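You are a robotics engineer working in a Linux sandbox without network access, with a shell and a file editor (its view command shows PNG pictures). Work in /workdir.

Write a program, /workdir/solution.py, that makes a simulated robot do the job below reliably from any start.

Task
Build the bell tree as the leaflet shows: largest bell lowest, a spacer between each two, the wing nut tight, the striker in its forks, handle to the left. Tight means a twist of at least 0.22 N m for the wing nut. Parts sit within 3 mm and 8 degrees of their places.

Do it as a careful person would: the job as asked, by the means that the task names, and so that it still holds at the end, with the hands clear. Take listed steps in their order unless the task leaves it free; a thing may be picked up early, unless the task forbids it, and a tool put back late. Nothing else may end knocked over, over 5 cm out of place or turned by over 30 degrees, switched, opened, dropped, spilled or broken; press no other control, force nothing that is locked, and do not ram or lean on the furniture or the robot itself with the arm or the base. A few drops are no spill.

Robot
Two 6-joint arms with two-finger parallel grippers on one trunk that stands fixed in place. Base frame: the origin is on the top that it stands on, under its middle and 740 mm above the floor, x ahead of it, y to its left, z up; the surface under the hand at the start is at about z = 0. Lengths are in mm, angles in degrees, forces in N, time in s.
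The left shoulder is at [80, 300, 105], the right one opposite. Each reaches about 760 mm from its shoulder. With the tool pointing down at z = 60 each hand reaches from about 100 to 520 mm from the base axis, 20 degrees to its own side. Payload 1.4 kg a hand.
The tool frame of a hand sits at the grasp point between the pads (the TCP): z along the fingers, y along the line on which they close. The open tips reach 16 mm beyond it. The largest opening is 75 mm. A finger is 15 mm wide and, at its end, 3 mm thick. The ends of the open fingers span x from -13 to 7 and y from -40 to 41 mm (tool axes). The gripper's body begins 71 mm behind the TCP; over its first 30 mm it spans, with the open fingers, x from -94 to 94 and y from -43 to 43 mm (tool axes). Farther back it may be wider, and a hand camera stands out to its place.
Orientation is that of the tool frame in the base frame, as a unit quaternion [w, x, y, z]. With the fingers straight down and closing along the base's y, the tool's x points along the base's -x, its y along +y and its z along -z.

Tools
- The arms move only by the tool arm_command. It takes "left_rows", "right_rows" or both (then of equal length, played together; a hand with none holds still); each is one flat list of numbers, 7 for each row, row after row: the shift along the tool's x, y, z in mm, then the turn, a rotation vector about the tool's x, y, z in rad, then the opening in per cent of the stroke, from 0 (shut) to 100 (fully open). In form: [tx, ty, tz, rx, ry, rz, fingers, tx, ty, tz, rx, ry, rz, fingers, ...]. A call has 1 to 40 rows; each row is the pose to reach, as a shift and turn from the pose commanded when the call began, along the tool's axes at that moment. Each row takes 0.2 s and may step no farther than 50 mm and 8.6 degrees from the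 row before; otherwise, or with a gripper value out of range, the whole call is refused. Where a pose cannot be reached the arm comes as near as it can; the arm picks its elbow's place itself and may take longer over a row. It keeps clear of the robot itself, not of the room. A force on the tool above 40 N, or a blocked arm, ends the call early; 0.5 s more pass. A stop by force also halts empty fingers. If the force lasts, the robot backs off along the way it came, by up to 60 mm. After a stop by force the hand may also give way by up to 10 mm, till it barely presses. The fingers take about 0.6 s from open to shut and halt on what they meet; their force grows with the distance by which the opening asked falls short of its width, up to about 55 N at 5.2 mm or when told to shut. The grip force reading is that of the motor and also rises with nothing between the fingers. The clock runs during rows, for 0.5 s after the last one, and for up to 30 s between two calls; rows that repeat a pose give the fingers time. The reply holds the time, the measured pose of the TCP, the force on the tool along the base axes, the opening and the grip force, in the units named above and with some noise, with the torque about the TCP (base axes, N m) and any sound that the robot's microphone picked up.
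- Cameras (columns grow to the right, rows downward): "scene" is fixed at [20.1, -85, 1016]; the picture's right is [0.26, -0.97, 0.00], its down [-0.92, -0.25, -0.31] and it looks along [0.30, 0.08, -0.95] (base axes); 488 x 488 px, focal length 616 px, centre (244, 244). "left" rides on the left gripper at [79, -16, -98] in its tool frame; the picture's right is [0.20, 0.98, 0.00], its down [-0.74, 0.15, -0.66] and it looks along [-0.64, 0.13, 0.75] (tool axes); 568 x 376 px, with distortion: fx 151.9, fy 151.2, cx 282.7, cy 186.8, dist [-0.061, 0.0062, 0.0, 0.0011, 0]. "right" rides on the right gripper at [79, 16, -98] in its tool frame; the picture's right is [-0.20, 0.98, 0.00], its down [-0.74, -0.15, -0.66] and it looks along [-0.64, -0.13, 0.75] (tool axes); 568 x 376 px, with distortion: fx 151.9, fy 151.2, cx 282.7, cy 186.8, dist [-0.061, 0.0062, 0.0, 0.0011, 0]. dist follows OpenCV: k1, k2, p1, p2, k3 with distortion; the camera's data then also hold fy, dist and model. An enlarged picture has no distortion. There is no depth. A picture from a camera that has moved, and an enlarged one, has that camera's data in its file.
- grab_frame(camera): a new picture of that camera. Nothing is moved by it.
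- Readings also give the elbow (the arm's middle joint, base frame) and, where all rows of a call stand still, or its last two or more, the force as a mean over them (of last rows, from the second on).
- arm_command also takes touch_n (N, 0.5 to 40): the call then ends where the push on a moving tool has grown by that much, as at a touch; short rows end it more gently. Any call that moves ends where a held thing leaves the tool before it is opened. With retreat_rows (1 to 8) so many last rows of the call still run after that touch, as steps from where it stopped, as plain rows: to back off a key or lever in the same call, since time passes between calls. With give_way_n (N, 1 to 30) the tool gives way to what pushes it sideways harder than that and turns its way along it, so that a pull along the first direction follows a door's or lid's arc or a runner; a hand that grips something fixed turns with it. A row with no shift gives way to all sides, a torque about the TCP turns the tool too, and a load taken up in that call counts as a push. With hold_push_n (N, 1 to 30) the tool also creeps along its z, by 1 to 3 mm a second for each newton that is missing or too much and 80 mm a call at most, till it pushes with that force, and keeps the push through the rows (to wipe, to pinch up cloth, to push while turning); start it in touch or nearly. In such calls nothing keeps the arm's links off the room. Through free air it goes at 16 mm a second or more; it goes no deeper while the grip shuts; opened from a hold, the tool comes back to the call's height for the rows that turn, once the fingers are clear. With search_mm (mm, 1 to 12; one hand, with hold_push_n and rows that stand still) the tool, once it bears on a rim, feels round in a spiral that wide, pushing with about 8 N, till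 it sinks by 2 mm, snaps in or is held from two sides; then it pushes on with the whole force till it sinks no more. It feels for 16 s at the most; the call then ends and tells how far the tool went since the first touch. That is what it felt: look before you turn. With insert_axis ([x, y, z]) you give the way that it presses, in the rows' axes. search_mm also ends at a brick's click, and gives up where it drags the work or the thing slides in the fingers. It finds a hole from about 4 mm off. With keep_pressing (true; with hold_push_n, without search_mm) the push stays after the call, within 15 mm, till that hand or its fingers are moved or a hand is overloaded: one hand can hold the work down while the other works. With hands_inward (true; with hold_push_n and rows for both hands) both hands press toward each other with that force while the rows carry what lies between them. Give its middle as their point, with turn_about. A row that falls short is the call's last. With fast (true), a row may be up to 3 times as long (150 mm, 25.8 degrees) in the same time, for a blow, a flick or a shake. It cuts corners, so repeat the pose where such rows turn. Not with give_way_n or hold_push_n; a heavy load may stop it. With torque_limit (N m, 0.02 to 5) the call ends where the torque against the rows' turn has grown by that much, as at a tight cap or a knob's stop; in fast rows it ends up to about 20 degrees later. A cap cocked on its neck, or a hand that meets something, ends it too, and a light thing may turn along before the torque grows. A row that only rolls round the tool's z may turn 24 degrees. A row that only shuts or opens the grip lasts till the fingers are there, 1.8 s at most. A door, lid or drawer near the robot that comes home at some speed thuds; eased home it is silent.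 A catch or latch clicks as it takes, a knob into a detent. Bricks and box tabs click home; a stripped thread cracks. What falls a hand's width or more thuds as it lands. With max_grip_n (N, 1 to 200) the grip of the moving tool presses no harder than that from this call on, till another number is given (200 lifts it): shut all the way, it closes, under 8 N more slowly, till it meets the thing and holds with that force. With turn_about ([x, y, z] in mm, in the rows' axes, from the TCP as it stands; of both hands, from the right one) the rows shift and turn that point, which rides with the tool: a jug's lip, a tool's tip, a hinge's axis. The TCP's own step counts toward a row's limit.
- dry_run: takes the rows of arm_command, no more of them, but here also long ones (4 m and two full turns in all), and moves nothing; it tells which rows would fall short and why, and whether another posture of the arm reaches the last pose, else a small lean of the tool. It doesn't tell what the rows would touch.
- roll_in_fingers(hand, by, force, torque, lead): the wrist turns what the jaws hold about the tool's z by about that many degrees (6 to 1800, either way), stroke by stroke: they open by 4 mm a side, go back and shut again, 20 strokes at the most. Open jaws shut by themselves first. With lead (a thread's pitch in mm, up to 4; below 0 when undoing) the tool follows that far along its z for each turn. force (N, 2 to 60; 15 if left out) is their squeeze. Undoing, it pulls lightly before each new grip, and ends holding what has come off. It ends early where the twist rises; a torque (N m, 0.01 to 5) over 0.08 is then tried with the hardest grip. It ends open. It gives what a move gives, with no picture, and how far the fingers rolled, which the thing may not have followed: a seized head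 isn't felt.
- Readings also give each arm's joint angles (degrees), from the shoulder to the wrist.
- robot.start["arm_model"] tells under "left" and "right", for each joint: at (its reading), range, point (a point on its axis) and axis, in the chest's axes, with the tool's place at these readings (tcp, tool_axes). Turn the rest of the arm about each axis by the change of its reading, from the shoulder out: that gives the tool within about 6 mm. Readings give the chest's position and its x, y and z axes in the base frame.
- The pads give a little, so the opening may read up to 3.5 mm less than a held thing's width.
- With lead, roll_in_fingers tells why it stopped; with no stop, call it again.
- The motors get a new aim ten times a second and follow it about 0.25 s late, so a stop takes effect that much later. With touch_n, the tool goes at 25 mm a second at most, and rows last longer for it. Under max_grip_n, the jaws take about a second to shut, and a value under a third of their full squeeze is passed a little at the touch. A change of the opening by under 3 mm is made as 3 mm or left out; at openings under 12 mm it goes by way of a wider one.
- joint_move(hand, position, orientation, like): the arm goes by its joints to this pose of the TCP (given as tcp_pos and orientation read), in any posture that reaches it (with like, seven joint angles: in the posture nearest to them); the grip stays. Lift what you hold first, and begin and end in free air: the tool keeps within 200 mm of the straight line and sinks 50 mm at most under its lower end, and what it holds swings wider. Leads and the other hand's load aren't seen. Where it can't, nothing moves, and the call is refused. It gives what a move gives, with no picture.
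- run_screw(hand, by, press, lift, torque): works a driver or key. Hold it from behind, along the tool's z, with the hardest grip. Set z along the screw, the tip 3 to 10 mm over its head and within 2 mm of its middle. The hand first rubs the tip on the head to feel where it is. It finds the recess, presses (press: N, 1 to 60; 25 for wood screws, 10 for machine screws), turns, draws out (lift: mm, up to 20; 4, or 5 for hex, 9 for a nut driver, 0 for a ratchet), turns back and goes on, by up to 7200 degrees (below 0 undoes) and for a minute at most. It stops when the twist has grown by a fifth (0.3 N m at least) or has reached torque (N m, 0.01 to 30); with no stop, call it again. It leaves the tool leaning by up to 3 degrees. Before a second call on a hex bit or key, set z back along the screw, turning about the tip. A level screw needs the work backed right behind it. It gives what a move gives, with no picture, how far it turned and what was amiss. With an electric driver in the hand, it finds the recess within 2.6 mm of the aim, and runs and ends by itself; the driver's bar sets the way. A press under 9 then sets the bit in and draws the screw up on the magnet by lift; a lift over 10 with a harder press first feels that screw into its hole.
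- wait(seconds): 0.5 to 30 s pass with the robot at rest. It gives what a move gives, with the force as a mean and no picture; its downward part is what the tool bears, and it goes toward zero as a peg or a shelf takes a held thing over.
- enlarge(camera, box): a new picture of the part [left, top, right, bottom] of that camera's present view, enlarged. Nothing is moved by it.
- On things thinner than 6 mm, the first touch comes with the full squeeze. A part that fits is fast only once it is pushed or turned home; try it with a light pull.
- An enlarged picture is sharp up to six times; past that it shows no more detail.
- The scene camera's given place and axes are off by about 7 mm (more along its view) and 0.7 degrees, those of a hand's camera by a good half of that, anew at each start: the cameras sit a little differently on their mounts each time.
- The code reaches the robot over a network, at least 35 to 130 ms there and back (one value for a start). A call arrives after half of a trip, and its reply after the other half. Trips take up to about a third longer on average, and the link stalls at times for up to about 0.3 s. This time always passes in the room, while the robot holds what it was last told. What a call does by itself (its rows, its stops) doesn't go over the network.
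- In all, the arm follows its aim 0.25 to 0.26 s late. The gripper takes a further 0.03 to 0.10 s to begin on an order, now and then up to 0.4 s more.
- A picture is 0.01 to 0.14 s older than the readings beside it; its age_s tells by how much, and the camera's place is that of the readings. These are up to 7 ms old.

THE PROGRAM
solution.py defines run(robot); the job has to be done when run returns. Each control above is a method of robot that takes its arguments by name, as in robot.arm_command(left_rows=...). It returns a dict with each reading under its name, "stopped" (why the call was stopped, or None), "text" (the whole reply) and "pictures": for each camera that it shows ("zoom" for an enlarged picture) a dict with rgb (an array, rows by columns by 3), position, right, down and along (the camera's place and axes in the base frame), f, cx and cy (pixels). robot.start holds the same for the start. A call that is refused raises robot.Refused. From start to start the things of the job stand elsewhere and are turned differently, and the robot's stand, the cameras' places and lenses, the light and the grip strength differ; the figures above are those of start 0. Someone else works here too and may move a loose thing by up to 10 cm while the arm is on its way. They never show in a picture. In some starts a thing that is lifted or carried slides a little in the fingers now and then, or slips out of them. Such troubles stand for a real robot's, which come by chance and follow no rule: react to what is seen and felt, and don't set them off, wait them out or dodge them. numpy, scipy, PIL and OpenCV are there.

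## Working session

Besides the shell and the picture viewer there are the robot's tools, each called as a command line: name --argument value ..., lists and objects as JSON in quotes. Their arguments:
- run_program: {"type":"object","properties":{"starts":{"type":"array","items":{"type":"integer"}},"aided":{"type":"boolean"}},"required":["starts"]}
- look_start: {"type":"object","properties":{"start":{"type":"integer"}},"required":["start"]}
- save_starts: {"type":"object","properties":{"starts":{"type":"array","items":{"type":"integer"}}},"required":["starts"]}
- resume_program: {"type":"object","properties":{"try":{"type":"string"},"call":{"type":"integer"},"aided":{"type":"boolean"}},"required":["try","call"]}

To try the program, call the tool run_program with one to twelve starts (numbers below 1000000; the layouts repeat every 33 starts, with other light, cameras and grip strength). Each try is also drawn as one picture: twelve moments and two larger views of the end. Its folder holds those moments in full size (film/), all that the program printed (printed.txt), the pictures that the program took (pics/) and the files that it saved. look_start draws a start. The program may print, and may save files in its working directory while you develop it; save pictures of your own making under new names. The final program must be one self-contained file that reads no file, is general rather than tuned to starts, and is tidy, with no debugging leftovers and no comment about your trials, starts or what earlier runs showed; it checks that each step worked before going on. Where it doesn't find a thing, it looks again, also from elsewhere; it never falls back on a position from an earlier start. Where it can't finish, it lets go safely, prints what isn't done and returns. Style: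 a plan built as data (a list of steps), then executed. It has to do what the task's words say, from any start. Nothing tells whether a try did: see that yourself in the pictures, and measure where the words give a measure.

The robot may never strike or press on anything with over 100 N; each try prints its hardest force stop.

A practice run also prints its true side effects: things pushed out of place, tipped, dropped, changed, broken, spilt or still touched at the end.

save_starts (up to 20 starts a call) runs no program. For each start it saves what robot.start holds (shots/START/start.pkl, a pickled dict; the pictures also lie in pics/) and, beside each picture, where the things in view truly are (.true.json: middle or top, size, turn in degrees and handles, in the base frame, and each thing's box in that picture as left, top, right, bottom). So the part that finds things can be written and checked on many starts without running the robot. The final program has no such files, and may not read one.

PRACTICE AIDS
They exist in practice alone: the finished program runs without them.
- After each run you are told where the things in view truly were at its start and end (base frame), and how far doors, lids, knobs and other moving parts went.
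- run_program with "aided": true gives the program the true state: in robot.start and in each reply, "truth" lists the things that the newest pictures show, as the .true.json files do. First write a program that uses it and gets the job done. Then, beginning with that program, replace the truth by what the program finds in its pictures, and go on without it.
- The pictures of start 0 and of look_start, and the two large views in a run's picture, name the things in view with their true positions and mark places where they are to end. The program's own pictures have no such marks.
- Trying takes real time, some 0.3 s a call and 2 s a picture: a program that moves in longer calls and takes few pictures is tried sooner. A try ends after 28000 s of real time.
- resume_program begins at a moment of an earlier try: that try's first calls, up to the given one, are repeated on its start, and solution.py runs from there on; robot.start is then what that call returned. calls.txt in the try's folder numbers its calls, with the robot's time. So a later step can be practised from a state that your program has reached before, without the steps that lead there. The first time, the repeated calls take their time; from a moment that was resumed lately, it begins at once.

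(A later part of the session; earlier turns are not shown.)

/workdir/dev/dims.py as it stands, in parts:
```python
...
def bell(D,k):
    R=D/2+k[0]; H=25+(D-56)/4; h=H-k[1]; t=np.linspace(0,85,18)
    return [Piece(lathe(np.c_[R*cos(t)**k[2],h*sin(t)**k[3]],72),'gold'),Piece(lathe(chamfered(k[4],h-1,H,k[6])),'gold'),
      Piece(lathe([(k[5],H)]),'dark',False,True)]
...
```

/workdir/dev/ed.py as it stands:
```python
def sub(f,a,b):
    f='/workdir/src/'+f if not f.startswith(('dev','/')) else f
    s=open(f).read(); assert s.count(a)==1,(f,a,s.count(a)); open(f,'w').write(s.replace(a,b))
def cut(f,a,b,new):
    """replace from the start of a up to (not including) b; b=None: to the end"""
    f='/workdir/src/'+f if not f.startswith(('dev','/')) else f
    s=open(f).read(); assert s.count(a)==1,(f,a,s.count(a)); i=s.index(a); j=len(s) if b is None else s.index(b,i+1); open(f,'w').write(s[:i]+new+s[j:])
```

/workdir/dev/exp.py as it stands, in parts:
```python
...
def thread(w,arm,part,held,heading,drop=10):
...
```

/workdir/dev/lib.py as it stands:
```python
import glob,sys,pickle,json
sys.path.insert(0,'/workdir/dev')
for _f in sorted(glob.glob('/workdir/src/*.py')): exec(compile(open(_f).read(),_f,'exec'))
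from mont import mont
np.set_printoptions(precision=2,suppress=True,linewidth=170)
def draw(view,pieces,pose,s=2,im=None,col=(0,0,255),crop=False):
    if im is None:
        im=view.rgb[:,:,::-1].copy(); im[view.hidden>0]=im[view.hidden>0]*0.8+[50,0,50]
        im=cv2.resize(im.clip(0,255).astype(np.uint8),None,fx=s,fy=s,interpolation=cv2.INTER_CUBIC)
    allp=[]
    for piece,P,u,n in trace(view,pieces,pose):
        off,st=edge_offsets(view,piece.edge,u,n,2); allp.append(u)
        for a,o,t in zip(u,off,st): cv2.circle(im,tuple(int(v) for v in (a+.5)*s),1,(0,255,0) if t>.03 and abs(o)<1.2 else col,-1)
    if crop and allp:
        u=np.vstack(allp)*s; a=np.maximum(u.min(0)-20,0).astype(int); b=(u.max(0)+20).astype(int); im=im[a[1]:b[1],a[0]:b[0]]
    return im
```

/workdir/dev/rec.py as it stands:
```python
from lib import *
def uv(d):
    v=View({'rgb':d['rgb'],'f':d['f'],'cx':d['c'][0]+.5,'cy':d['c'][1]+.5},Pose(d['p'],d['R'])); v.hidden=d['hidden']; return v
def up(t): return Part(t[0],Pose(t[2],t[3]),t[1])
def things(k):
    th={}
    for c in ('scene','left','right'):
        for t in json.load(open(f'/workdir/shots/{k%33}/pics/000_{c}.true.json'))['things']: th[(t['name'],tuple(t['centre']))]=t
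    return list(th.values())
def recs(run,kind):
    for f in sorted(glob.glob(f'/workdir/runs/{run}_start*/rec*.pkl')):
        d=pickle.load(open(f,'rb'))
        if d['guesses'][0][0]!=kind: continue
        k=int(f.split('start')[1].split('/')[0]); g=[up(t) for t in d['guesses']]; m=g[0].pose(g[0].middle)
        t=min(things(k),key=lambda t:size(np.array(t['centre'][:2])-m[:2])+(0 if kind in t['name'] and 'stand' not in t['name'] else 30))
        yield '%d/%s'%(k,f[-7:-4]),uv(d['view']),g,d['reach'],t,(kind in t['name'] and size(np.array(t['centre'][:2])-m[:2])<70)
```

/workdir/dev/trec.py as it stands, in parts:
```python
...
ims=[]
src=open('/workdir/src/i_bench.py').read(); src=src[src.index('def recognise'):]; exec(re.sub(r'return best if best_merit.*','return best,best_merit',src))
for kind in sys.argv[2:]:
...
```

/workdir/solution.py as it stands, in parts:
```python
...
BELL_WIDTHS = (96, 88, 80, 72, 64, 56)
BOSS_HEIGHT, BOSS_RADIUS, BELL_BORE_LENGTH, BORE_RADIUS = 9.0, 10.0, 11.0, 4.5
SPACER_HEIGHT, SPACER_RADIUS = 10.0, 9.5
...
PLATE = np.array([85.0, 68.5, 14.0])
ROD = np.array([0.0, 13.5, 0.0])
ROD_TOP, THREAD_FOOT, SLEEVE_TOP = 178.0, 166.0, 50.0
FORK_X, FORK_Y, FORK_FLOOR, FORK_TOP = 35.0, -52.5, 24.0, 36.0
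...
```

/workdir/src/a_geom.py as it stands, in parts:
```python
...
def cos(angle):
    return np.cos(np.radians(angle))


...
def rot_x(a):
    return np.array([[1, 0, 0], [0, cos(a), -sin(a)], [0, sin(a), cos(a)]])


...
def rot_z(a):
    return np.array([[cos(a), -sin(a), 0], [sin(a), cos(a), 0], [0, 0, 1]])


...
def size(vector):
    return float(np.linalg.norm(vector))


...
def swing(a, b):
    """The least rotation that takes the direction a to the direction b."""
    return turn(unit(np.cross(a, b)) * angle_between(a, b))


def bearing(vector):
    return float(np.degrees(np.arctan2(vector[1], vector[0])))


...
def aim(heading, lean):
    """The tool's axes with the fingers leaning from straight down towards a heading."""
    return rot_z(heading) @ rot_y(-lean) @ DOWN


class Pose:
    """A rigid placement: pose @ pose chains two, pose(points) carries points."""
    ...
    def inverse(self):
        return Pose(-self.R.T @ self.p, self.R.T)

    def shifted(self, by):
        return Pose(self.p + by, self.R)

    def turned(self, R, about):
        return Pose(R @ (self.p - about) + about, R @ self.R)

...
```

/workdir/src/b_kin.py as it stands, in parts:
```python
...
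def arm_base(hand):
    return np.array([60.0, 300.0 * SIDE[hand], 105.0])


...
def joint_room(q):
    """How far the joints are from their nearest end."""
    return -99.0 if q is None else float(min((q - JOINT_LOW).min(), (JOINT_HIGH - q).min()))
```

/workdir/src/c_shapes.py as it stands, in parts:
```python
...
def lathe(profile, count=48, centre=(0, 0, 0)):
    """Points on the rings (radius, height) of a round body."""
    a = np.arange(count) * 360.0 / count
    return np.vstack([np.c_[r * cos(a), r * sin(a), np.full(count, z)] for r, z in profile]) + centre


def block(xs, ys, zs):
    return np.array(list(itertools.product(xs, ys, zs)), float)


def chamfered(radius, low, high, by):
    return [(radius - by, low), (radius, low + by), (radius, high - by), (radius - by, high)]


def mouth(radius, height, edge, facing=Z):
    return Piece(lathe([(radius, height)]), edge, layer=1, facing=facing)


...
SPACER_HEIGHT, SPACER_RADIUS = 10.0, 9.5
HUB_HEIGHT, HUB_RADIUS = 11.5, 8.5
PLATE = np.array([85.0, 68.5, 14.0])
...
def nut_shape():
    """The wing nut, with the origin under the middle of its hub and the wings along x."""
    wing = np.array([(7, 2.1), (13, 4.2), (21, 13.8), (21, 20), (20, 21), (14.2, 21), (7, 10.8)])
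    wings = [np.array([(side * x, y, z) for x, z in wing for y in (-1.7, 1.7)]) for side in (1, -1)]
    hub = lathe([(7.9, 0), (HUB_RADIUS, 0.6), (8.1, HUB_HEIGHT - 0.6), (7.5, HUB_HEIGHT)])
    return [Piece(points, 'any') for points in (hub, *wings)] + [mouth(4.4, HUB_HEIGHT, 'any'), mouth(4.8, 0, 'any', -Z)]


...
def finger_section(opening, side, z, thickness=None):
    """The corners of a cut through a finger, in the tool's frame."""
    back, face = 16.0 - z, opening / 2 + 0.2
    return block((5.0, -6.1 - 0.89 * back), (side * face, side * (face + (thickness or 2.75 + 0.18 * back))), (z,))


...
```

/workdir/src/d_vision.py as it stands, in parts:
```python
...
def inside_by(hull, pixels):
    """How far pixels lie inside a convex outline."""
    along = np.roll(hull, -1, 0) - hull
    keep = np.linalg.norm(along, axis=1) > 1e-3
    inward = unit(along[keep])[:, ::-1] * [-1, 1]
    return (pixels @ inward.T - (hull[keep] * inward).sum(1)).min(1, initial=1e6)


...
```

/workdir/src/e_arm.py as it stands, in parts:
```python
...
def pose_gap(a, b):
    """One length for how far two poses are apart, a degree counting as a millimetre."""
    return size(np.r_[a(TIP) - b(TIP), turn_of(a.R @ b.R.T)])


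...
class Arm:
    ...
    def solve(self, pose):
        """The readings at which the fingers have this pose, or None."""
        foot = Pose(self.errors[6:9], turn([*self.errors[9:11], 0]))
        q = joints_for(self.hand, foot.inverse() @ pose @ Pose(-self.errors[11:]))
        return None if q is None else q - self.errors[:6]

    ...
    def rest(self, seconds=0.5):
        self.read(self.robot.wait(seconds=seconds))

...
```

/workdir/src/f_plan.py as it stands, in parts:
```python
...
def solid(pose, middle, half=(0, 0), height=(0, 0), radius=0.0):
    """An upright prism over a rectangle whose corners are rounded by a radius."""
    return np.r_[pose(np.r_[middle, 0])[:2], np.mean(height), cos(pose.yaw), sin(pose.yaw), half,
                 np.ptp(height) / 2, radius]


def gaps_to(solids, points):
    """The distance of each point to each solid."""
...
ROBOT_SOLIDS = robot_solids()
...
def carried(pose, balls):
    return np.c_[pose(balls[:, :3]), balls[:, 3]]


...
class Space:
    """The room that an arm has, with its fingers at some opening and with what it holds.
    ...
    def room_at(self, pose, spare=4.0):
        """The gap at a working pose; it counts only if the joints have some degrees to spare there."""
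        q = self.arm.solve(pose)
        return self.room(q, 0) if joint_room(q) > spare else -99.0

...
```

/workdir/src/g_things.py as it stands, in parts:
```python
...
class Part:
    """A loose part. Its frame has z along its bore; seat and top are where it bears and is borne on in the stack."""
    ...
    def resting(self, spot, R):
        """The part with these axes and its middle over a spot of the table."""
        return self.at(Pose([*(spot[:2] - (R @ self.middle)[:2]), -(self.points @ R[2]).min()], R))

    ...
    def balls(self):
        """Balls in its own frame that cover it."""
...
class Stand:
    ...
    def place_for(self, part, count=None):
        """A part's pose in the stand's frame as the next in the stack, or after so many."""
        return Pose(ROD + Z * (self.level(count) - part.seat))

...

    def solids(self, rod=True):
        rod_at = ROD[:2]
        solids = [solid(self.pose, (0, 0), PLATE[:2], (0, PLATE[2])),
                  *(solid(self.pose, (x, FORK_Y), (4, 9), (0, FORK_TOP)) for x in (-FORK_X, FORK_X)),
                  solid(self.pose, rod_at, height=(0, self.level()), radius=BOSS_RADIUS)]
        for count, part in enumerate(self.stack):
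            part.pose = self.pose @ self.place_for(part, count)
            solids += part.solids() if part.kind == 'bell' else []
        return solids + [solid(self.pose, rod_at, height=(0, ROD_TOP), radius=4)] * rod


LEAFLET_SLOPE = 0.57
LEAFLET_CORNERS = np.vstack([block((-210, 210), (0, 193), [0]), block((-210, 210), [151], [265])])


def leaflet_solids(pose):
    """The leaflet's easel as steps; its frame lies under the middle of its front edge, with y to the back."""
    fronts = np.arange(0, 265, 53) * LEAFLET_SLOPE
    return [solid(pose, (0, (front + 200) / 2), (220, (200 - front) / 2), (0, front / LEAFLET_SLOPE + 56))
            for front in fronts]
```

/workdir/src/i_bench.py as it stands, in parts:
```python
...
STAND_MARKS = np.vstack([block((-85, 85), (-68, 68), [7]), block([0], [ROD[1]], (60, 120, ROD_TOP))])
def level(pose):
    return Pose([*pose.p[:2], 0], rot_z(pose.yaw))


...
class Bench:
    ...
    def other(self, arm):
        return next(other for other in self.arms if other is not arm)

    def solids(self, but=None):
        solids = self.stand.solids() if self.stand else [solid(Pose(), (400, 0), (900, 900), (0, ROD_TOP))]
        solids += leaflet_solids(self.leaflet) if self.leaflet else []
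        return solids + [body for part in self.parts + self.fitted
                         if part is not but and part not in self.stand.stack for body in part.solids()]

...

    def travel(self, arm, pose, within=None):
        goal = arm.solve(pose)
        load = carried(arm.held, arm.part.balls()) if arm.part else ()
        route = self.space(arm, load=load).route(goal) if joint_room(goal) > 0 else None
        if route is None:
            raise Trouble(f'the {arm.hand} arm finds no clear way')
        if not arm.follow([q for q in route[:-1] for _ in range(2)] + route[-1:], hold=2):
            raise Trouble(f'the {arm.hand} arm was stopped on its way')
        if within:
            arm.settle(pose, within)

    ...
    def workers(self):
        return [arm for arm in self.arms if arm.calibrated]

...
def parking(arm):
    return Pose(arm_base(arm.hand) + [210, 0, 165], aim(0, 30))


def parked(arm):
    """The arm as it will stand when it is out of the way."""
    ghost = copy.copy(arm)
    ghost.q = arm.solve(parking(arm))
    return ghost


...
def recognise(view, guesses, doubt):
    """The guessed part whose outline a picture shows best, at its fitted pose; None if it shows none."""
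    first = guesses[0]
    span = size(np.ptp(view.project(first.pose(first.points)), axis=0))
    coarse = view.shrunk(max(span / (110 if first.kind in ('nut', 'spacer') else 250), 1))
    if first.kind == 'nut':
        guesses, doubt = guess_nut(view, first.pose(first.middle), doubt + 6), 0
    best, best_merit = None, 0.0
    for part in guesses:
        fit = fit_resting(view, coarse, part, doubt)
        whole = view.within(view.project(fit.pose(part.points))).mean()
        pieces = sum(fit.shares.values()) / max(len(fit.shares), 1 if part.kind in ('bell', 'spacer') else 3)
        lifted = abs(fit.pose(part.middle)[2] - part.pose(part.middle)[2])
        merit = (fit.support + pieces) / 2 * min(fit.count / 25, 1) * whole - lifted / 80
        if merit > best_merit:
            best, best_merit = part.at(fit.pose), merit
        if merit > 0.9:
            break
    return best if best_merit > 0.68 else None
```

```bash
cd /workdir; PYTHONPATH=dev python3 - <<'E'
from ed import *
sub('c_shapes.py',"[(7, 2.1), (13, 4.2), (21, 13.8),","[(7, 0.9), (14.2, 4.2), (21, 13.3),")
sub('c_shapes.py',"(-1.7, 1.7)","(-1.85, 1.85)")
sub('c_shapes.py',"hub = lathe([(7.9, 0), (HUB_RADIUS, 0.6), (8.1, HUB_HEIGHT - 0.6), (7.5, HUB_HEIGHT)])","hub = lathe(chamfered(HUB_RADIUS, 0, HUB_HEIGHT, 0.6))")
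sub('c_shapes.py',"mouth(4.8, 0, 'any', -Z)","mouth(4.2, 0, 'any', -Z)")
sub('c_shapes.py',"HUB_RADIUS = 11.5, 8.5","HUB_RADIUS = 10.9, 8.5")
sub('i_bench.py',"best_merit > 0.68","best_merit > 0.66")
E
python3 dev/trec.py 022 nut spacer | cut -c1-200; cat runs/019_start6/solution.py | tail -42 | cut -c1-260; cat runs/019_start6/printed.txt | cut -c1-200 | head -30
```

```text
nut 16 good med 0.88 lowest [(0.11, '30/052'), (0.79, '21/050'), (0.79, '27/059'), (0.81, '30/062'), (0.84, '28/072'), (0.86, '0/055')] 
   15 bad highest [(0.29, '3/062'), (0.15, '3/060'), (0.15, '1/059'), (0.07, '3/067'), (0.0, '4/055')] 0.2 s each
spacer 60 good med 0.98 lowest [(0.3, '13/048'), (0.43, '0/060'), (0.57, '31/052'), (0.7, '0/054'), (0.83, '4/050'), (0.93, '1/055')] 
   2 bad highest [(0.35, '4/053'), (0.22, '1/058')] 0.0 s each
import sys; sys.path.insert(0,'/workdir/dev')
from exp import *
def run(robot):
    w=W(robot,6); w.restore('/workdir/dev/state6c.pkl'); arm=w.arms['left']; arm.sent=None
    T=w.stand.pose; out=bearing(T(ROD)-arm_base('left'))
    arm.take_over(); say(arm)
    P=arm.pose; axis=T(ROD); print(truth(arm,'nut'))
    arm.sent=arm.q.copy()
    for d in range(3,64,3):
        arm.send([arm.solve(P.turned(rot_z(-d),axis))],hold=3)
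        print(d,'hand %.1f'%turn_of(arm.pose.R@P.R.T)[2],arm.pose(TIP)-P(TIP),'lag',arm.q-arm.sent,truth(arm,'nut'),truth(arm,'stand')); say(arm)
        if d==3: print(arm.reply['text'])
 F [0.7, 0.4, -0.7] M [0.03, 0.0, 0.01] op 40.8 None []
[([290.0, 11.0, 176.0], 0, -93.0, [166.0, 187.0])]
3 hand -0.8 [0.34 0.46 0.54] lag [ 0.07  0.41 -0.66  0.99  0.79  2.26] [([290.0, 11.0, 176.0], 0, -94.0, [166.0, 187.0])] [([286.0, -2.0, 89.0], 0, -17.0, [0.0, 178.0])]
 F [0.5, -1.7, 3.6] M [-0.08, 0.13, 0.27] op 40.8 None []
t: 459.2
left_tcp_pos: [284.9, 6.7, 188.2]
left_orientation: [0.246, 0.014, 0.968, -0.056]
left_ft_force: [0.5, -1.7, 3.6]
left_mean force: [0.67, -1.87, 3.27]
left_moment: [-0.08, 0.13, 0.27]
left_opening: 40.8
left_grip_force: 57.1
left_joint angles: [56.0, 8.0, 0.0, 82.9, 66.7, 109.2, 50.5]
left_elbow: [91.9, 252.9, 366.1]
right_tcp_pos: [274.3, -381.1, 188.6]
right_orientation: [0.217, 0.168, 0.961, -0.044]
right_ft_force: [0.1, -0.3, 0.1]
right_mean force: [0.09, 0.13, -0.18]
right_moment: [0.0, -0.01, 0.0]
right_opening: 75.0
right_grip_force: 0.1
right_joint angles: [-20.3, -21.3, 0.0, 108.2, 67.6, 90.5, -0.6]
right_elbow: [-11.0, -274.1, 350.8]
left joints allow a turn about the tool's z of: [170.0, -70.0]
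chest position: [-0.2, 0.2, 105.0]
chest axes: [[1.0, 0.0, 0.0], [0.0, 1.0, 0.0], [0.0, 0.0, 1.0]]
6 hand -3.4 [0.53 0.22 0.47] lag [ 0.05  0.56 -0.85  1.17  0.95  2.67] [([290.0, 11.0, 176.0], 0, -96.0, [166.0, 187.0])] [([286.0, -2.0, 89.0], 0, -17.0, [0.0, 178.0])]
 F [0.6, -1.6, 3.7] M [-0.03, 0.01, 0.46] op 40.8 None []
9 hand -4.9 [ 0.8  -0.24  0.35] lag [ 0.16  0.8  -1.1   1.5   1.57  4.18] [([290.0, 11.0, 176.0], 0, -96.0, [166.0, 187.0])] [([286.0, -2.0, 89.0], 0, -17.0, [0.0, 178.0])]
 F [-0.3, -2.5, 3.9] M [-0.02, -0.02, 0.7] op 40.8 None []
```

```bash
cd /workdir; cat > src/j_ways.py <<'E'
# ---------------------------------------------------------------- ways to take a part and to bring it somewhere

HOVER = 45.0
NUT_START = 174.0
STRIKER_PLACE = np.array([-7.5, FORK_Y, FORK_FLOOR + 2.5])
PAD = np.array([(x, 0, z) for z in np.arange(-8, 16.1, 0.5) for x in np.linspace(5, -6.1 - 0.89 * (16 - z), 24)])


def pinch(point, depth, heading, lean):
    """The tool's pose with a point between the middles of the pads, and their lowest corner depth mm under it."""
    R = aim(heading, lean)
    pad = PAD @ R.T
    chord = pad[np.abs(pad[:, 2] - pad[:, 2].min() - depth) < 0.5]
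    return Pose(point - (chord.min(0) + chord.max(0)) / 2, R)


def heading_of(tool):
    return bearing(tool.R[:, 1]) - 90


class Grasp:
    """A way for an arm to take a part: by a point of it where it has some width, at a turn from its own direction."""

    def __init__(self, arm, point, depth, width, turned, lean):
        self.arm, self.point, self.depth, self.width, self.turned, self.lean = arm, point, depth, width, turned, lean
        self.opening = width + 19

    def pose(self, part):
        facing = part.pose.yaw if part.upright else bearing(part.pose.R[:, 2])
        return pinch(part.pose(self.point), self.depth, facing + self.turned, self.lean)

    def held(self, part):
        return self.pose(part).inverse() @ part.pose


def all_grasps(arm, part):
    turns, leans = (0, 180), (-30, -15, 0, 15, 25, 30, 35, 40, 45, 50, 55)
    if part.kind == 'striker':
        holds, leans = [(x * X, 5.5, 15 if x < -45 else 5) for x in (-76, -58, 0, 15, 62)], (-25, -10, 5, 20, 35)
    elif not part.upright:
        holds, leans = [(16.5 * Z, 6.5, 42) if part.kind == 'nut' else (5 * Z, 5, 19)], (-40, -32, 34, 42)
    elif part.kind == 'nut':
        holds = [(5.5 * Z, 3.5, 2 * HUB_RADIUS)]
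    else:
        holds, turns = [((part.neck + 4.5) * Z, 3, 2 * SPACER_RADIUS)], range(0, 360, 15)
    return [Grasp(arm, *hold, turned, lean) for hold in holds for turned in turns for lean in leans]


def on_rod(stand, part, held, heading, height):
    """The tool's pose, at a heading, with the part that it holds round the rod and its seat at a height."""
    tool = Pose(ROD + Z * (height - part.seat)) @ held.inverse()
    return stand @ tool.turned(rot_z(heading - stand.yaw - heading_of(tool)), ROD)


def in_forks(stand, held, roll, above=0.0):
    return stand @ Pose(STRIKER_PLACE + above * Z, rot_x(roll)) @ held.inverse()


def ease(space, poses, least=5.0):
    """How well an arm can take some poses, by the room and by the joints' freedom; None where it cannot."""
    room, spare = 14.0, 18.0
    for pose in poses:
        room = min(room, space.room_at(pose))
        if room < least:
            return None
        spare = min(spare, joint_room(space.arm.solve(pose)))
    return room + 0.5 * spare


def best_of(choices):
    """The best of some (merit, choice), leaving out those without a merit; (None, None) if none is left."""
    return max((pair for pair in choices if pair[0] is not None), key=lambda pair: pair[0], default=(None, None))


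def longest_run(values, good):
    runs = [list(run) for passes, run in itertools.groupby(values, good) if passes]
    return max(runs, key=len, default=[])


class Planner:
    """Chooses grasps and places by the room that the arms have. Nothing moves here."""

    def __init__(self, bench):
        self.bench = bench
        self.failures = []

    def space(self, arm, opening, **options):
        return self.bench.space(arm, opening, other=parked(self.bench.other(arm)), **options)

    def headings(self, arm, step):
        outward = bearing(self.bench.stand.pose(ROD) - arm_base(arm.hand))
        return outward + step * np.arange(-(100 // step), 100 // step + 1)

    def grasps(self, part):
        """The grasps for which there is room, with their merits, the best first."""
        found, others = [], np.array(self.bench.solids(but=part))
        for arm in self.bench.workers():
            spaces = {}
            for grasp in all_grasps(arm, part):
                if grasp.opening not in spaces:
                    spaces[grasp.opening] = self.space(arm, grasp.opening, but=part)
                pose = grasp.pose(part)
                merit = ease(spaces[grasp.opening], [pose, pose.shifted(HOVER * Z), pose.shifted(HOVER / 2 * Z)])
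                if merit is not None:
                    sight = np.linspace(pose(arm.mount.p) + HOVER * Z, part.pose(grasp.point), 9)
                    merit += min(gaps_to(others, sight).min(), 8)
                    merit -= max(size(pose.p - arm_base(arm.hand)) - 450, 0) / 50
                    merit -= sum(8 * np.exp(-(pose_gap(pose, failed) / 30) ** 2) for failed in self.failures)
                    found.append((merit, grasp))
        return sorted(found, key=lambda pair: -pair[0])

    def rod_way(self, arm, part, held, opening):
        """The merit and (heading, drop) of the best way to let a held part down the rod."""
        stand = self.bench.stand
        tight, roomy = self.space(arm, opening - 19, but=part), self.space(arm, opening, but=part, rod=False)

        def poses(heading, drop):
            heights = stand.level() + drop, ROD_TOP + part.seat + 22, (stand.level() + ROD_TOP) / 2
            return [on_rod(stand.pose, part, held, heading, height) for height in heights]

        headings = self.headings(arm, 10)
        for drop in (2, 6, 10, 15, 20, 26):
            merit, heading = best_of((ease(roomy, poses(heading, drop)), heading) for heading in headings
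                                     if tight.room_at(poses(heading, drop)[0]) > 3.5)
            if merit is not None:
                return merit - 0.4 * drop, (heading, drop)
        return None, None

    def nut_way(self, arm, part, held, opening):
        """The merit and (first heading, last heading) of the best way to start a held nut on the thread."""
        space, stand = self.space(arm, opening, but=part, rod=False), self.bench.stand.pose
        arc = longest_run(self.headings(arm, 10), lambda heading: ease(
            space, [on_rod(stand, part, held, heading, height) for height in (NUT_START - 8, ROD_TOP + 22)]))
        return (min(len(arc), 11) * 2.0, (arc[-1], max(arc[0], arc[-1] - 120))) if len(arc) > 5 else (None, None)

    def fork_way(self, arm, part, held, opening):
        """The merit and the roll of the best way to lay the held striker in its forks."""
        space, stand = self.space(arm, opening - 9, but=part), self.bench.stand.pose
        ways = [(ease(space, [in_forks(stand, held, roll, above) for above in (0, 20, HOVER)]), roll)
                for roll in range(-50, 51, 10)]
        return best_of((merit and merit - abs(roll) / 10, roll) for merit, roll in ways)

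    def way(self, arm, part, held, opening):
        return {'nut': self.nut_way, 'striker': self.fork_way}.get(part.kind, self.rod_way)(arm, part, held, opening)

    def direct(self, part, known):
        """The merit and the best grasp with which a part can go straight to its place; known keeps the ways."""
        choices = []
        for merit, grasp in self.grasps(part) if part.upright else []:
            key = grasp.arm, grasp.lean, grasp.point[0], grasp.turned * (part.kind == 'striker')
            if key not in known:
                known[key] = self.way(grasp.arm, part, grasp.held(part), grasp.opening)[0]
            choices.append((known[key] and merit + known[key], grasp))
        return best_of(choices)

    def free_spots(self, part):
        """Free spots of the table, those first that are handy to the arm that is nearest to the stand."""
        bench = self.bench
        spots = block(np.arange(120, 620, 30), np.arange(-480, 481, 30), [10])
        room = gaps_to(np.array(bench.solids(but=part) + ROBOT_SOLIDS), spots).min(1) - max(part.width, 40) / 2
        foot = min((arm_base(arm.hand) for arm in bench.workers()), key=lambda foot: size(foot - bench.stand.pose(ROD)))
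        merit = (np.minimum(room, 50) - np.abs(np.linalg.norm((spots - foot)[:, :2], axis=1) - 330) / 3
                 - np.linalg.norm(spots - part.pose.p, axis=1) / 10)
        usable = (room > 18) & (inside_by(bench.fence(), spots[:, :2]) > 15)
        return spots[usable][np.argsort(-merit[usable])]

    def table_ways(self, arm, part, held, opening):
        """The tool's poses at which a held part can be set down upright, with the part as it will then rest."""
        space = self.space(arm, opening, but=part, load=carried(held, part.balls()))
        leans = sorted(range(-42, 56, 2), key=lambda lean: Pose(R=aim(0, lean) @ held.R).tilt)
        leans = [lean for lean in leans if Pose(R=aim(0, lean) @ held.R).tilt < (1.5 if part.upright else 17)] or leans[:1]
        for spot in self.free_spots(part)[:60:2]:
            for aside in (0, 45, -45, 90, -90):
                for lean in leans[::3]:
                    R = aim(bearing(spot - arm_base(arm.hand)) + aside, lean) @ held.R
                    tool = part.resting(spot, R).pose @ held.inverse()
                    tool = tool.shifted(max(1.5 - tool(PAD)[:, 2].min(), 0) * Z)
                    if Pose(R=R).tilt < 20 and ease(space, [tool, tool.shifted(HOVER * Z)], 8):
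                        yield tool, part.resting(spot, swing(R[:, 2], Z) @ R)
                        break

    def table_way(self, arm, part, held, opening, known):
        """Where to set a held part down so that it can then go straight to its place: (tool's pose, part) or None."""
        for tool, lying in itertools.islice(self.table_ways(arm, part, held, opening), 25):
            with self.bench.supposing(part, lying.pose):
                if self.direct(part, known)[1]:
                    return tool, lying
        return None

    def detour(self, part, known):
        """A grasp and a way to set a part down where it can be taken better; (None, None) if there is none."""
        tried = set()
        for _, grasp in self.grasps(part):
            key = grasp.arm, grasp.lean, grasp.point[0], grasp.turned * (part.kind == 'striker' or not part.upright)
            if key not in tried and len(tried) < 12:
                tried.add(key)
                way = self.table_way(grasp.arm, part, grasp.held(part), grasp.opening, known)
                if way:
                    return grasp, way
        return None, None

    def drag_way(self, bell):
        """An arm, its pose with the shut fingertips in a far bell's bore, and the shift that brings the bell nearer."""
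        ways = []
        for arm in self.bench.workers():
            space = self.space(arm, 0, but=bell)
            outward = bearing(bell.pose.p - arm_base(arm.hand))
            others = np.array(self.bench.solids(but=bell))
            for lean, roll in itertools.product((45, 50, 55, 60, 65, 70), (-90, -60, -45, 45, 60, 90)):
                R = aim(outward, lean) @ rot_z(roll)
                tip = np.vstack([finger_section(0, side, 16) for side in (1, -1)]) @ R.T
                tool = Pose(bell.pose(bell.top * Z) - tip[tip[:, 2] < tip[:, 2].min() + 1.5].mean(0), R)
                for aside, length in itertools.product((0, 25, -25, 50, -50), (80, 55)):
                    shift = rot_z(outward + aside) @ X * -length
                    path = bell.pose(10 * Z) + np.linspace(0, 1, 5)[:, None] * shift
                    if gaps_to(others, path).min() > bell.width / 2 + 4:
                        merit = ease(space, [tool, tool.shifted(25 * Z), tool.shifted(shift)])
                        ways.append((merit and merit - lean / 5 + length * cos(aside) / 10, (arm, tool, shift)))
        return best_of(ways)[1]

    def turning_way(self):
        """The arm, its lean and its range of headings that give the longest strokes at the nut."""
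        ways, nut = [], self.bench.stand.pose(ROD + Z * (THREAD_FOOT + 8))
        for arm, lean in itertools.product(self.bench.workers(), (25, 30, 35, 40, 45, 50)):
            space = self.space(arm, 62, but=self.bench.fitted[-1], rod=False)
            arc = longest_run(self.headings(arm, 4), lambda heading: ease(
                space, [pinch(nut + Z * rise, 5, heading, lean) for rise in (0, 8)], 8))
            if arc:
                ways.append((min(arc[-1] - arc[0], 116) - abs(lean - 30) / 4, (arm, lean, arc[0], arc[-1])))
        return best_of(ways)[1]
E
PYTHONPATH=dev python3 - <<'E'
from ed import *
cut('i_bench.py','    def solids(self, but=None):','    def travel','''    def solids(self, but=None, rod=True):
        solids = self.stand.solids(rod) if self.stand else [solid(Pose(), (400, 0), (900, 900), (0, ROD_TOP))]
        solids += leaflet_solids(self.leaflet) if self.leaflet else []
        return solids + [body for part in self.parts + self.fitted
                         if part is not but and part not in self.stand.stack for body in part.solids()]

    def fence(self):
        return cv2.convexHull(np.float32(self.posts)[:, :2].copy())[:, 0]

    def space(self, arm, opening=None, but=None, load=(), other=None, rod=True):
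        opening = max(arm.opening, arm.asked_opening) if opening is None else opening
        return Space(arm, other or self.other(arm), self.solids(but, rod), self.fence(), opening, load)

    @contextlib.contextmanager
    def supposing(self, part, pose):
        before, part.pose = part.pose, pose
        yield
        part.pose = before

''')
cut('g_things.py','    def solids(self, rod=True):','\n\nLEAFLET_SLOPE','''    def solids(self, rod=True):
        """The stand's bodies; without the rod, only the parts that stand out from it are among them."""
        solids = [solid(self.pose, (0, 0), PLATE[:2], (0, PLATE[2])),
                  *(solid(self.pose, (x, FORK_Y), (4, 9), (0, FORK_TOP)) for x in (-FORK_X, FORK_X))]
        for count, part in enumerate(self.stack):
            part.pose = self.pose @ self.place_for(part, count)
            solids += part.solids()[:None if rod else 2] if part.kind == 'bell' else []
        return solids + rod * [solid(self.pose, ROD[:2], height=(0, self.level()), radius=BOSS_RADIUS),
                               solid(self.pose, ROD[:2], height=(0, ROD_TOP), radius=4)]
''')
E
cat > dev/tplan.py <<'E'
import sys; sys.path.insert(0,'/workdir/dev')
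from rec import *
import time
class Rb:
    def __init__(s,k): s.start=pickle.load(open(f'/workdir/shots/{k}/start.pkl','rb'))
def bench(k):
    b=Bench(Rb(k))
    for a in b.arms: a.calibrated=True; a.q=a.solve(parking(a))
    for t in things(k):
        P=Pose(t['centre'][:2]+[0],rot_z(t['yaw']))
        if t['name']=='leaflet': b.leaflet=P@Pose([0,-96.5,0]); b.posts+=list(b.leaflet(block((-210, 210), [-20], [0]))); continue
        if 'stand' in t['name']: b.stand=Stand(P); b.posts+=list(P(STAND_MARKS[:4])); continue
        kind=t['name'].split()[-1]; p=Part(kind,P,int(t['size'][0]) if kind=='bell' else 0)
        p=p.resting(P.p,P.R@rot_x(90) if kind=='nut' and t['tilt']>45 else P.R); b.parts.append(p)
        b.posts += [p.pose(end) for end in (p.points.min(0), p.points.max(0))]
    return b
if __name__=='__main__':
  for k in map(int,sys.argv[1:]):
    b=bench(k); pl=Planner(b); out=[]; t0=time.process_time()
    order=[x for w in BELL_WIDTHS for x in (('bell',w),('spacer',0))][:-1]+[('nut',0),('striker',0)]
    for kind,w in order:
        c=[p for p in b.parts if (p.kind,p.width)==(kind,w)]; s=kind[:3] if not w else str(w)
        if not c:
            if kind in('bell','spacer'): p=Part(kind,Pose(),w); b.stand.stack.append(p); b.fitted.append(p)
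            out.append(s+'?'); continue
        known={}; g=None
        for p in c:
            m,g=pl.direct(p,known)
            if g: break
        if not g:
            p=c[0]; g,way=pl.detour(p,known)
            if g: s+='[%s%d>%d,%d]'%(g.arm.hand[0],g.lean,*way[1].pose.p[:2]); p.pose=way[1].pose
            elif kind=='bell':
                d=pl.drag_way(p)
                if d: s+='[drag%.0f]'%size(d[2]); p.pose=p.pose.shifted(d[2])
            m,g=pl.direct(p,known)
            if not g and kind=='bell':
                g,way=pl.detour(p,known)
                if g: s+='[%s%d>%d,%d]'%(g.arm.hand[0],g.lean,*way[1].pose.p[:2]); p.pose=way[1].pose; m,g=pl.direct(p,known)
        if g:
            w_=pl.way(g.arm,p,g.held(p),g.opening)[1]
            s+=':%s%d'%(g.arm.hand[0],g.lean)+(('d%d'%w_[1] if w_[1]>2 else '') if kind in('bell','spacer') else 'a%d'%(w_[0]-w_[1]) if kind=='nut' else 'x%dr%d'%(g.point[0],w_))
        else: s+=':FAIL'
        b.parts.remove(p); b.fitted.append(p)
        if kind in('bell','spacer'): b.stand.stack.append(p)
        if kind=='nut':
            p.pose=b.stand.pose@Pose(ROD+Z*166); t=pl.turning_way(); s+=' turn:%s%d/%d'%(t[0].hand[0],t[1],t[3]-t[2]) if t else ' turn:FAIL'
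        out.append(s)
    print(k,' '.join(out),'%.0fs'%(time.process_time()-t0),flush=True)
E
python3 dev/tplan.py 0 1 3 4
```

```text
0 96:r50 spa:l40d6 88:l35 spa:l30 80:r35 spa:l30 72:l35 spa:l30 64:r35 spa:FAIL 56:r35 nut[l34>150,0]:l45a100 turn:r50/120 str:r20x-76r-10 21s
1 96:r50 spa:l40d6 88:l35 spa:l30 80:r35 spa:l30 72:l30 spa:r30 64:r50 spa[l0>300,-90]:r30 56:r30 nut[l-40>329,-119]:r45a100 turn:r45/108 str:r20x-76r0 29s
3 96:r50 spa:r40d6 88:r35 spa:r30 80:r50 spa:r15 72:r30 spa? 64:r50 spa? 56:r30 nut:r45a100 turn:r45/112 str:r5x62r0 17s
4 96:r50 spa:r40d6 88:r35 spa:r30 80:r50 spa:r30 72:r30 spa:r30 64:r55 spa? 56:r50 nut[l42>240,-29]:r45a100 turn:r45/112 str[r35>450,-420]:r5x62r0 19s
```

```bash
cd /workdir && ls -la . src dev && wc -l src/*.py dev/*.py
```

```text
.:
total 104
drwxr-xr-x  8 agent agent  4096 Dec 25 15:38 .
drwxr-xr-x 22 root  root   4096 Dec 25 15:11 ..
drwxr-xr-x  3 agent agent  4096 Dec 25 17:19 dev
drwxr-xr-x  2 agent agent  4096 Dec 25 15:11 pics
drwxr-xr-x 45 agent agent  4096 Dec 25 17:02 runs
drwxr-xr-x 35 agent agent  4096 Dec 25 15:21 shots
-rw-r--r--  1 agent agent 69017 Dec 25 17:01 solution.py
drwxr-xr-x  2 agent agent  4096 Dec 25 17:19 src
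drwxr-xr-x  3 agent agent  4096 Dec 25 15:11 start0

dev:
total 13356
drwxr-xr-x 3 agent agent    4096 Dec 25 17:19 .
drwxr-xr-x 8 agent agent    4096 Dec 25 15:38 ..
drwxr-xr-x 2 agent agent    4096 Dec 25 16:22 __pycache__
-rw-r--r-- 1 agent agent     569 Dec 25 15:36 ba.pkl
-rw-r--r-- 1 agent agent    4436 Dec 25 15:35 ba.py
-rw-r--r-- 1 agent agent    2446 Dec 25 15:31 base.py
-rwxr-xr-x 1 agent agent     580 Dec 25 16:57 build.sh
-rw-r--r-- 1 agent agent   21847 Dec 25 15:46 cal.pkl
-rw-r--r-- 1 agent agent    1126 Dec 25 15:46 cal.py
-rw-r--r-- 1 agent agent    2108 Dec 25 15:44 dims.py
-rw-r--r-- 1 agent agent     494 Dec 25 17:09 ed.py
-rw-r--r-- 1 agent agent    1945 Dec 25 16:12 errfit.py
-rw-r--r-- 1 agent agent   10155 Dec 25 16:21 exp.py
-rw-r--r-- 1 agent agent     940 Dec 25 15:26 fitkin.py
-rw-r--r-- 1 agent agent    3454 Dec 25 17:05 hooks.py
-rw-r--r-- 1 agent agent    1705 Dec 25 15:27 kin.py
-rw-r--r-- 1 agent agent     928 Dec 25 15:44 lib.py
-rw-r--r-- 1 agent agent 1610198 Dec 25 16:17 m.png
-rw-r--r-- 1 agent agent     765 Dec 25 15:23 mont.py
-rw-r--r-- 1 agent agent     617 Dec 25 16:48 ov.py
-rwxr-xr-x 1 agent agent     110 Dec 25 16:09 p.sh
-rw-r--r-- 1 agent agent    1342 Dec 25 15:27 reach.py
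-rw-r--r-- 1 agent agent     979 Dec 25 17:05 rec.py
-rw-r--r-- 1 agent agent    2072 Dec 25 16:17 state0.pkl
-rw-r--r-- 1 agent agent    2012 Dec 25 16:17 state0b.pkl
-rw-r--r-- 1 agent agent    3309 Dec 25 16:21 state6.pkl
-rw-r--r-- 1 agent agent    3343 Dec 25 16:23 state6b.pkl
-rw-r--r-- 1 agent agent    3300 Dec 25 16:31 state6c.pkl
-rw-r--r-- 1 agent agent    1280 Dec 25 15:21 survey.py
-rw-r--r-- 1 agent agent 4272106 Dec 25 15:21 sv0.png
-rw-r--r-- 1 agent agent 4335194 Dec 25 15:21 sv1.png
-rw-r--r-- 1 agent agent 3275504 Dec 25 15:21 sv2.png
-rw-r--r-- 1 agent agent     472 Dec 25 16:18 t1.py
-rw-r--r-- 1 agent agent    1714 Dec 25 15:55 tipfit.py
-rw-r--r-- 1 agent agent    2647 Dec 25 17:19 tplan.py
-rw-r--r-- 1 agent agent    1284 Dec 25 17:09 trec.py
-rw-r--r-- 1 agent agent    1361 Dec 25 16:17 v9.py
-rw-r--r-- 1 agent agent     960 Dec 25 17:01 watch.py
-rw-r--r-- 1 agent agent    1818 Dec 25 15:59 x_servo.py

src:
total 112
drwxr-xr-x 2 agent agent  4096 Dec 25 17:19 .
drwxr-xr-x 8 agent agent  4096 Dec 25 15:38 ..
-rw-r--r-- 1 agent agent  2761 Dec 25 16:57 a_geom.py
-rw-r--r-- 1 agent agent  2164 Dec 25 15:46 b_kin.py
-rw-r--r-- 1 agent agent  5215 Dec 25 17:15 c_shapes.py
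-rw-r--r-- 1 agent agent 10623 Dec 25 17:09 d_vision.py
-rw-r--r-- 1 agent agent 10956 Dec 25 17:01 e_arm.py
-rw-r--r-- 1 agent agent  6716 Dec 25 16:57 f_plan.py
-rw-r--r-- 1 agent agent  5261 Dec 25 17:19 g_things.py
-rw-r--r-- 1 agent agent  8672 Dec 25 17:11 h_find.py
-rw-r--r-- 1 agent agent 15620 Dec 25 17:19 i_bench.py
-rw-r--r-- 1 agent agent 12326 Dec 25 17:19 j_ways.py
-rw-r--r-- 1 agent agent   156 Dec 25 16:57 z_run.py
   112 src/a_geom.py
    52 src/b_kin.py
   130 src/c_shapes.py
   220 src/d_vision.py
   234 src/e_arm.py
   142 src/f_plan.py
   107 src/g_things.py
   157 src/h_find.py
   307 src/i_bench.py
   230 src/j_ways.py
     8 src/z_run.py
    73 dev/ba.py
    40 dev/base.py
    19 dev/cal.py
    32 dev/dims.py
     7 dev/ed.py
    32 dev/errfit.py
   135 dev/exp.py
    19 dev/fitkin.py
    67 dev/hooks.py
    31 dev/kin.py
    16 dev/lib.py
    13 dev/mont.py
    12 dev/ov.py
    22 dev/reach.py
    16 dev/rec.py
    21 dev/survey.py
    10 dev/t1.py
    36 dev/tipfit.py
    49 dev/tplan.py
    15 dev/trec.py
    20 dev/v9.py
    16 dev/watch.py
    28 dev/x_servo.py
  2428 total
```

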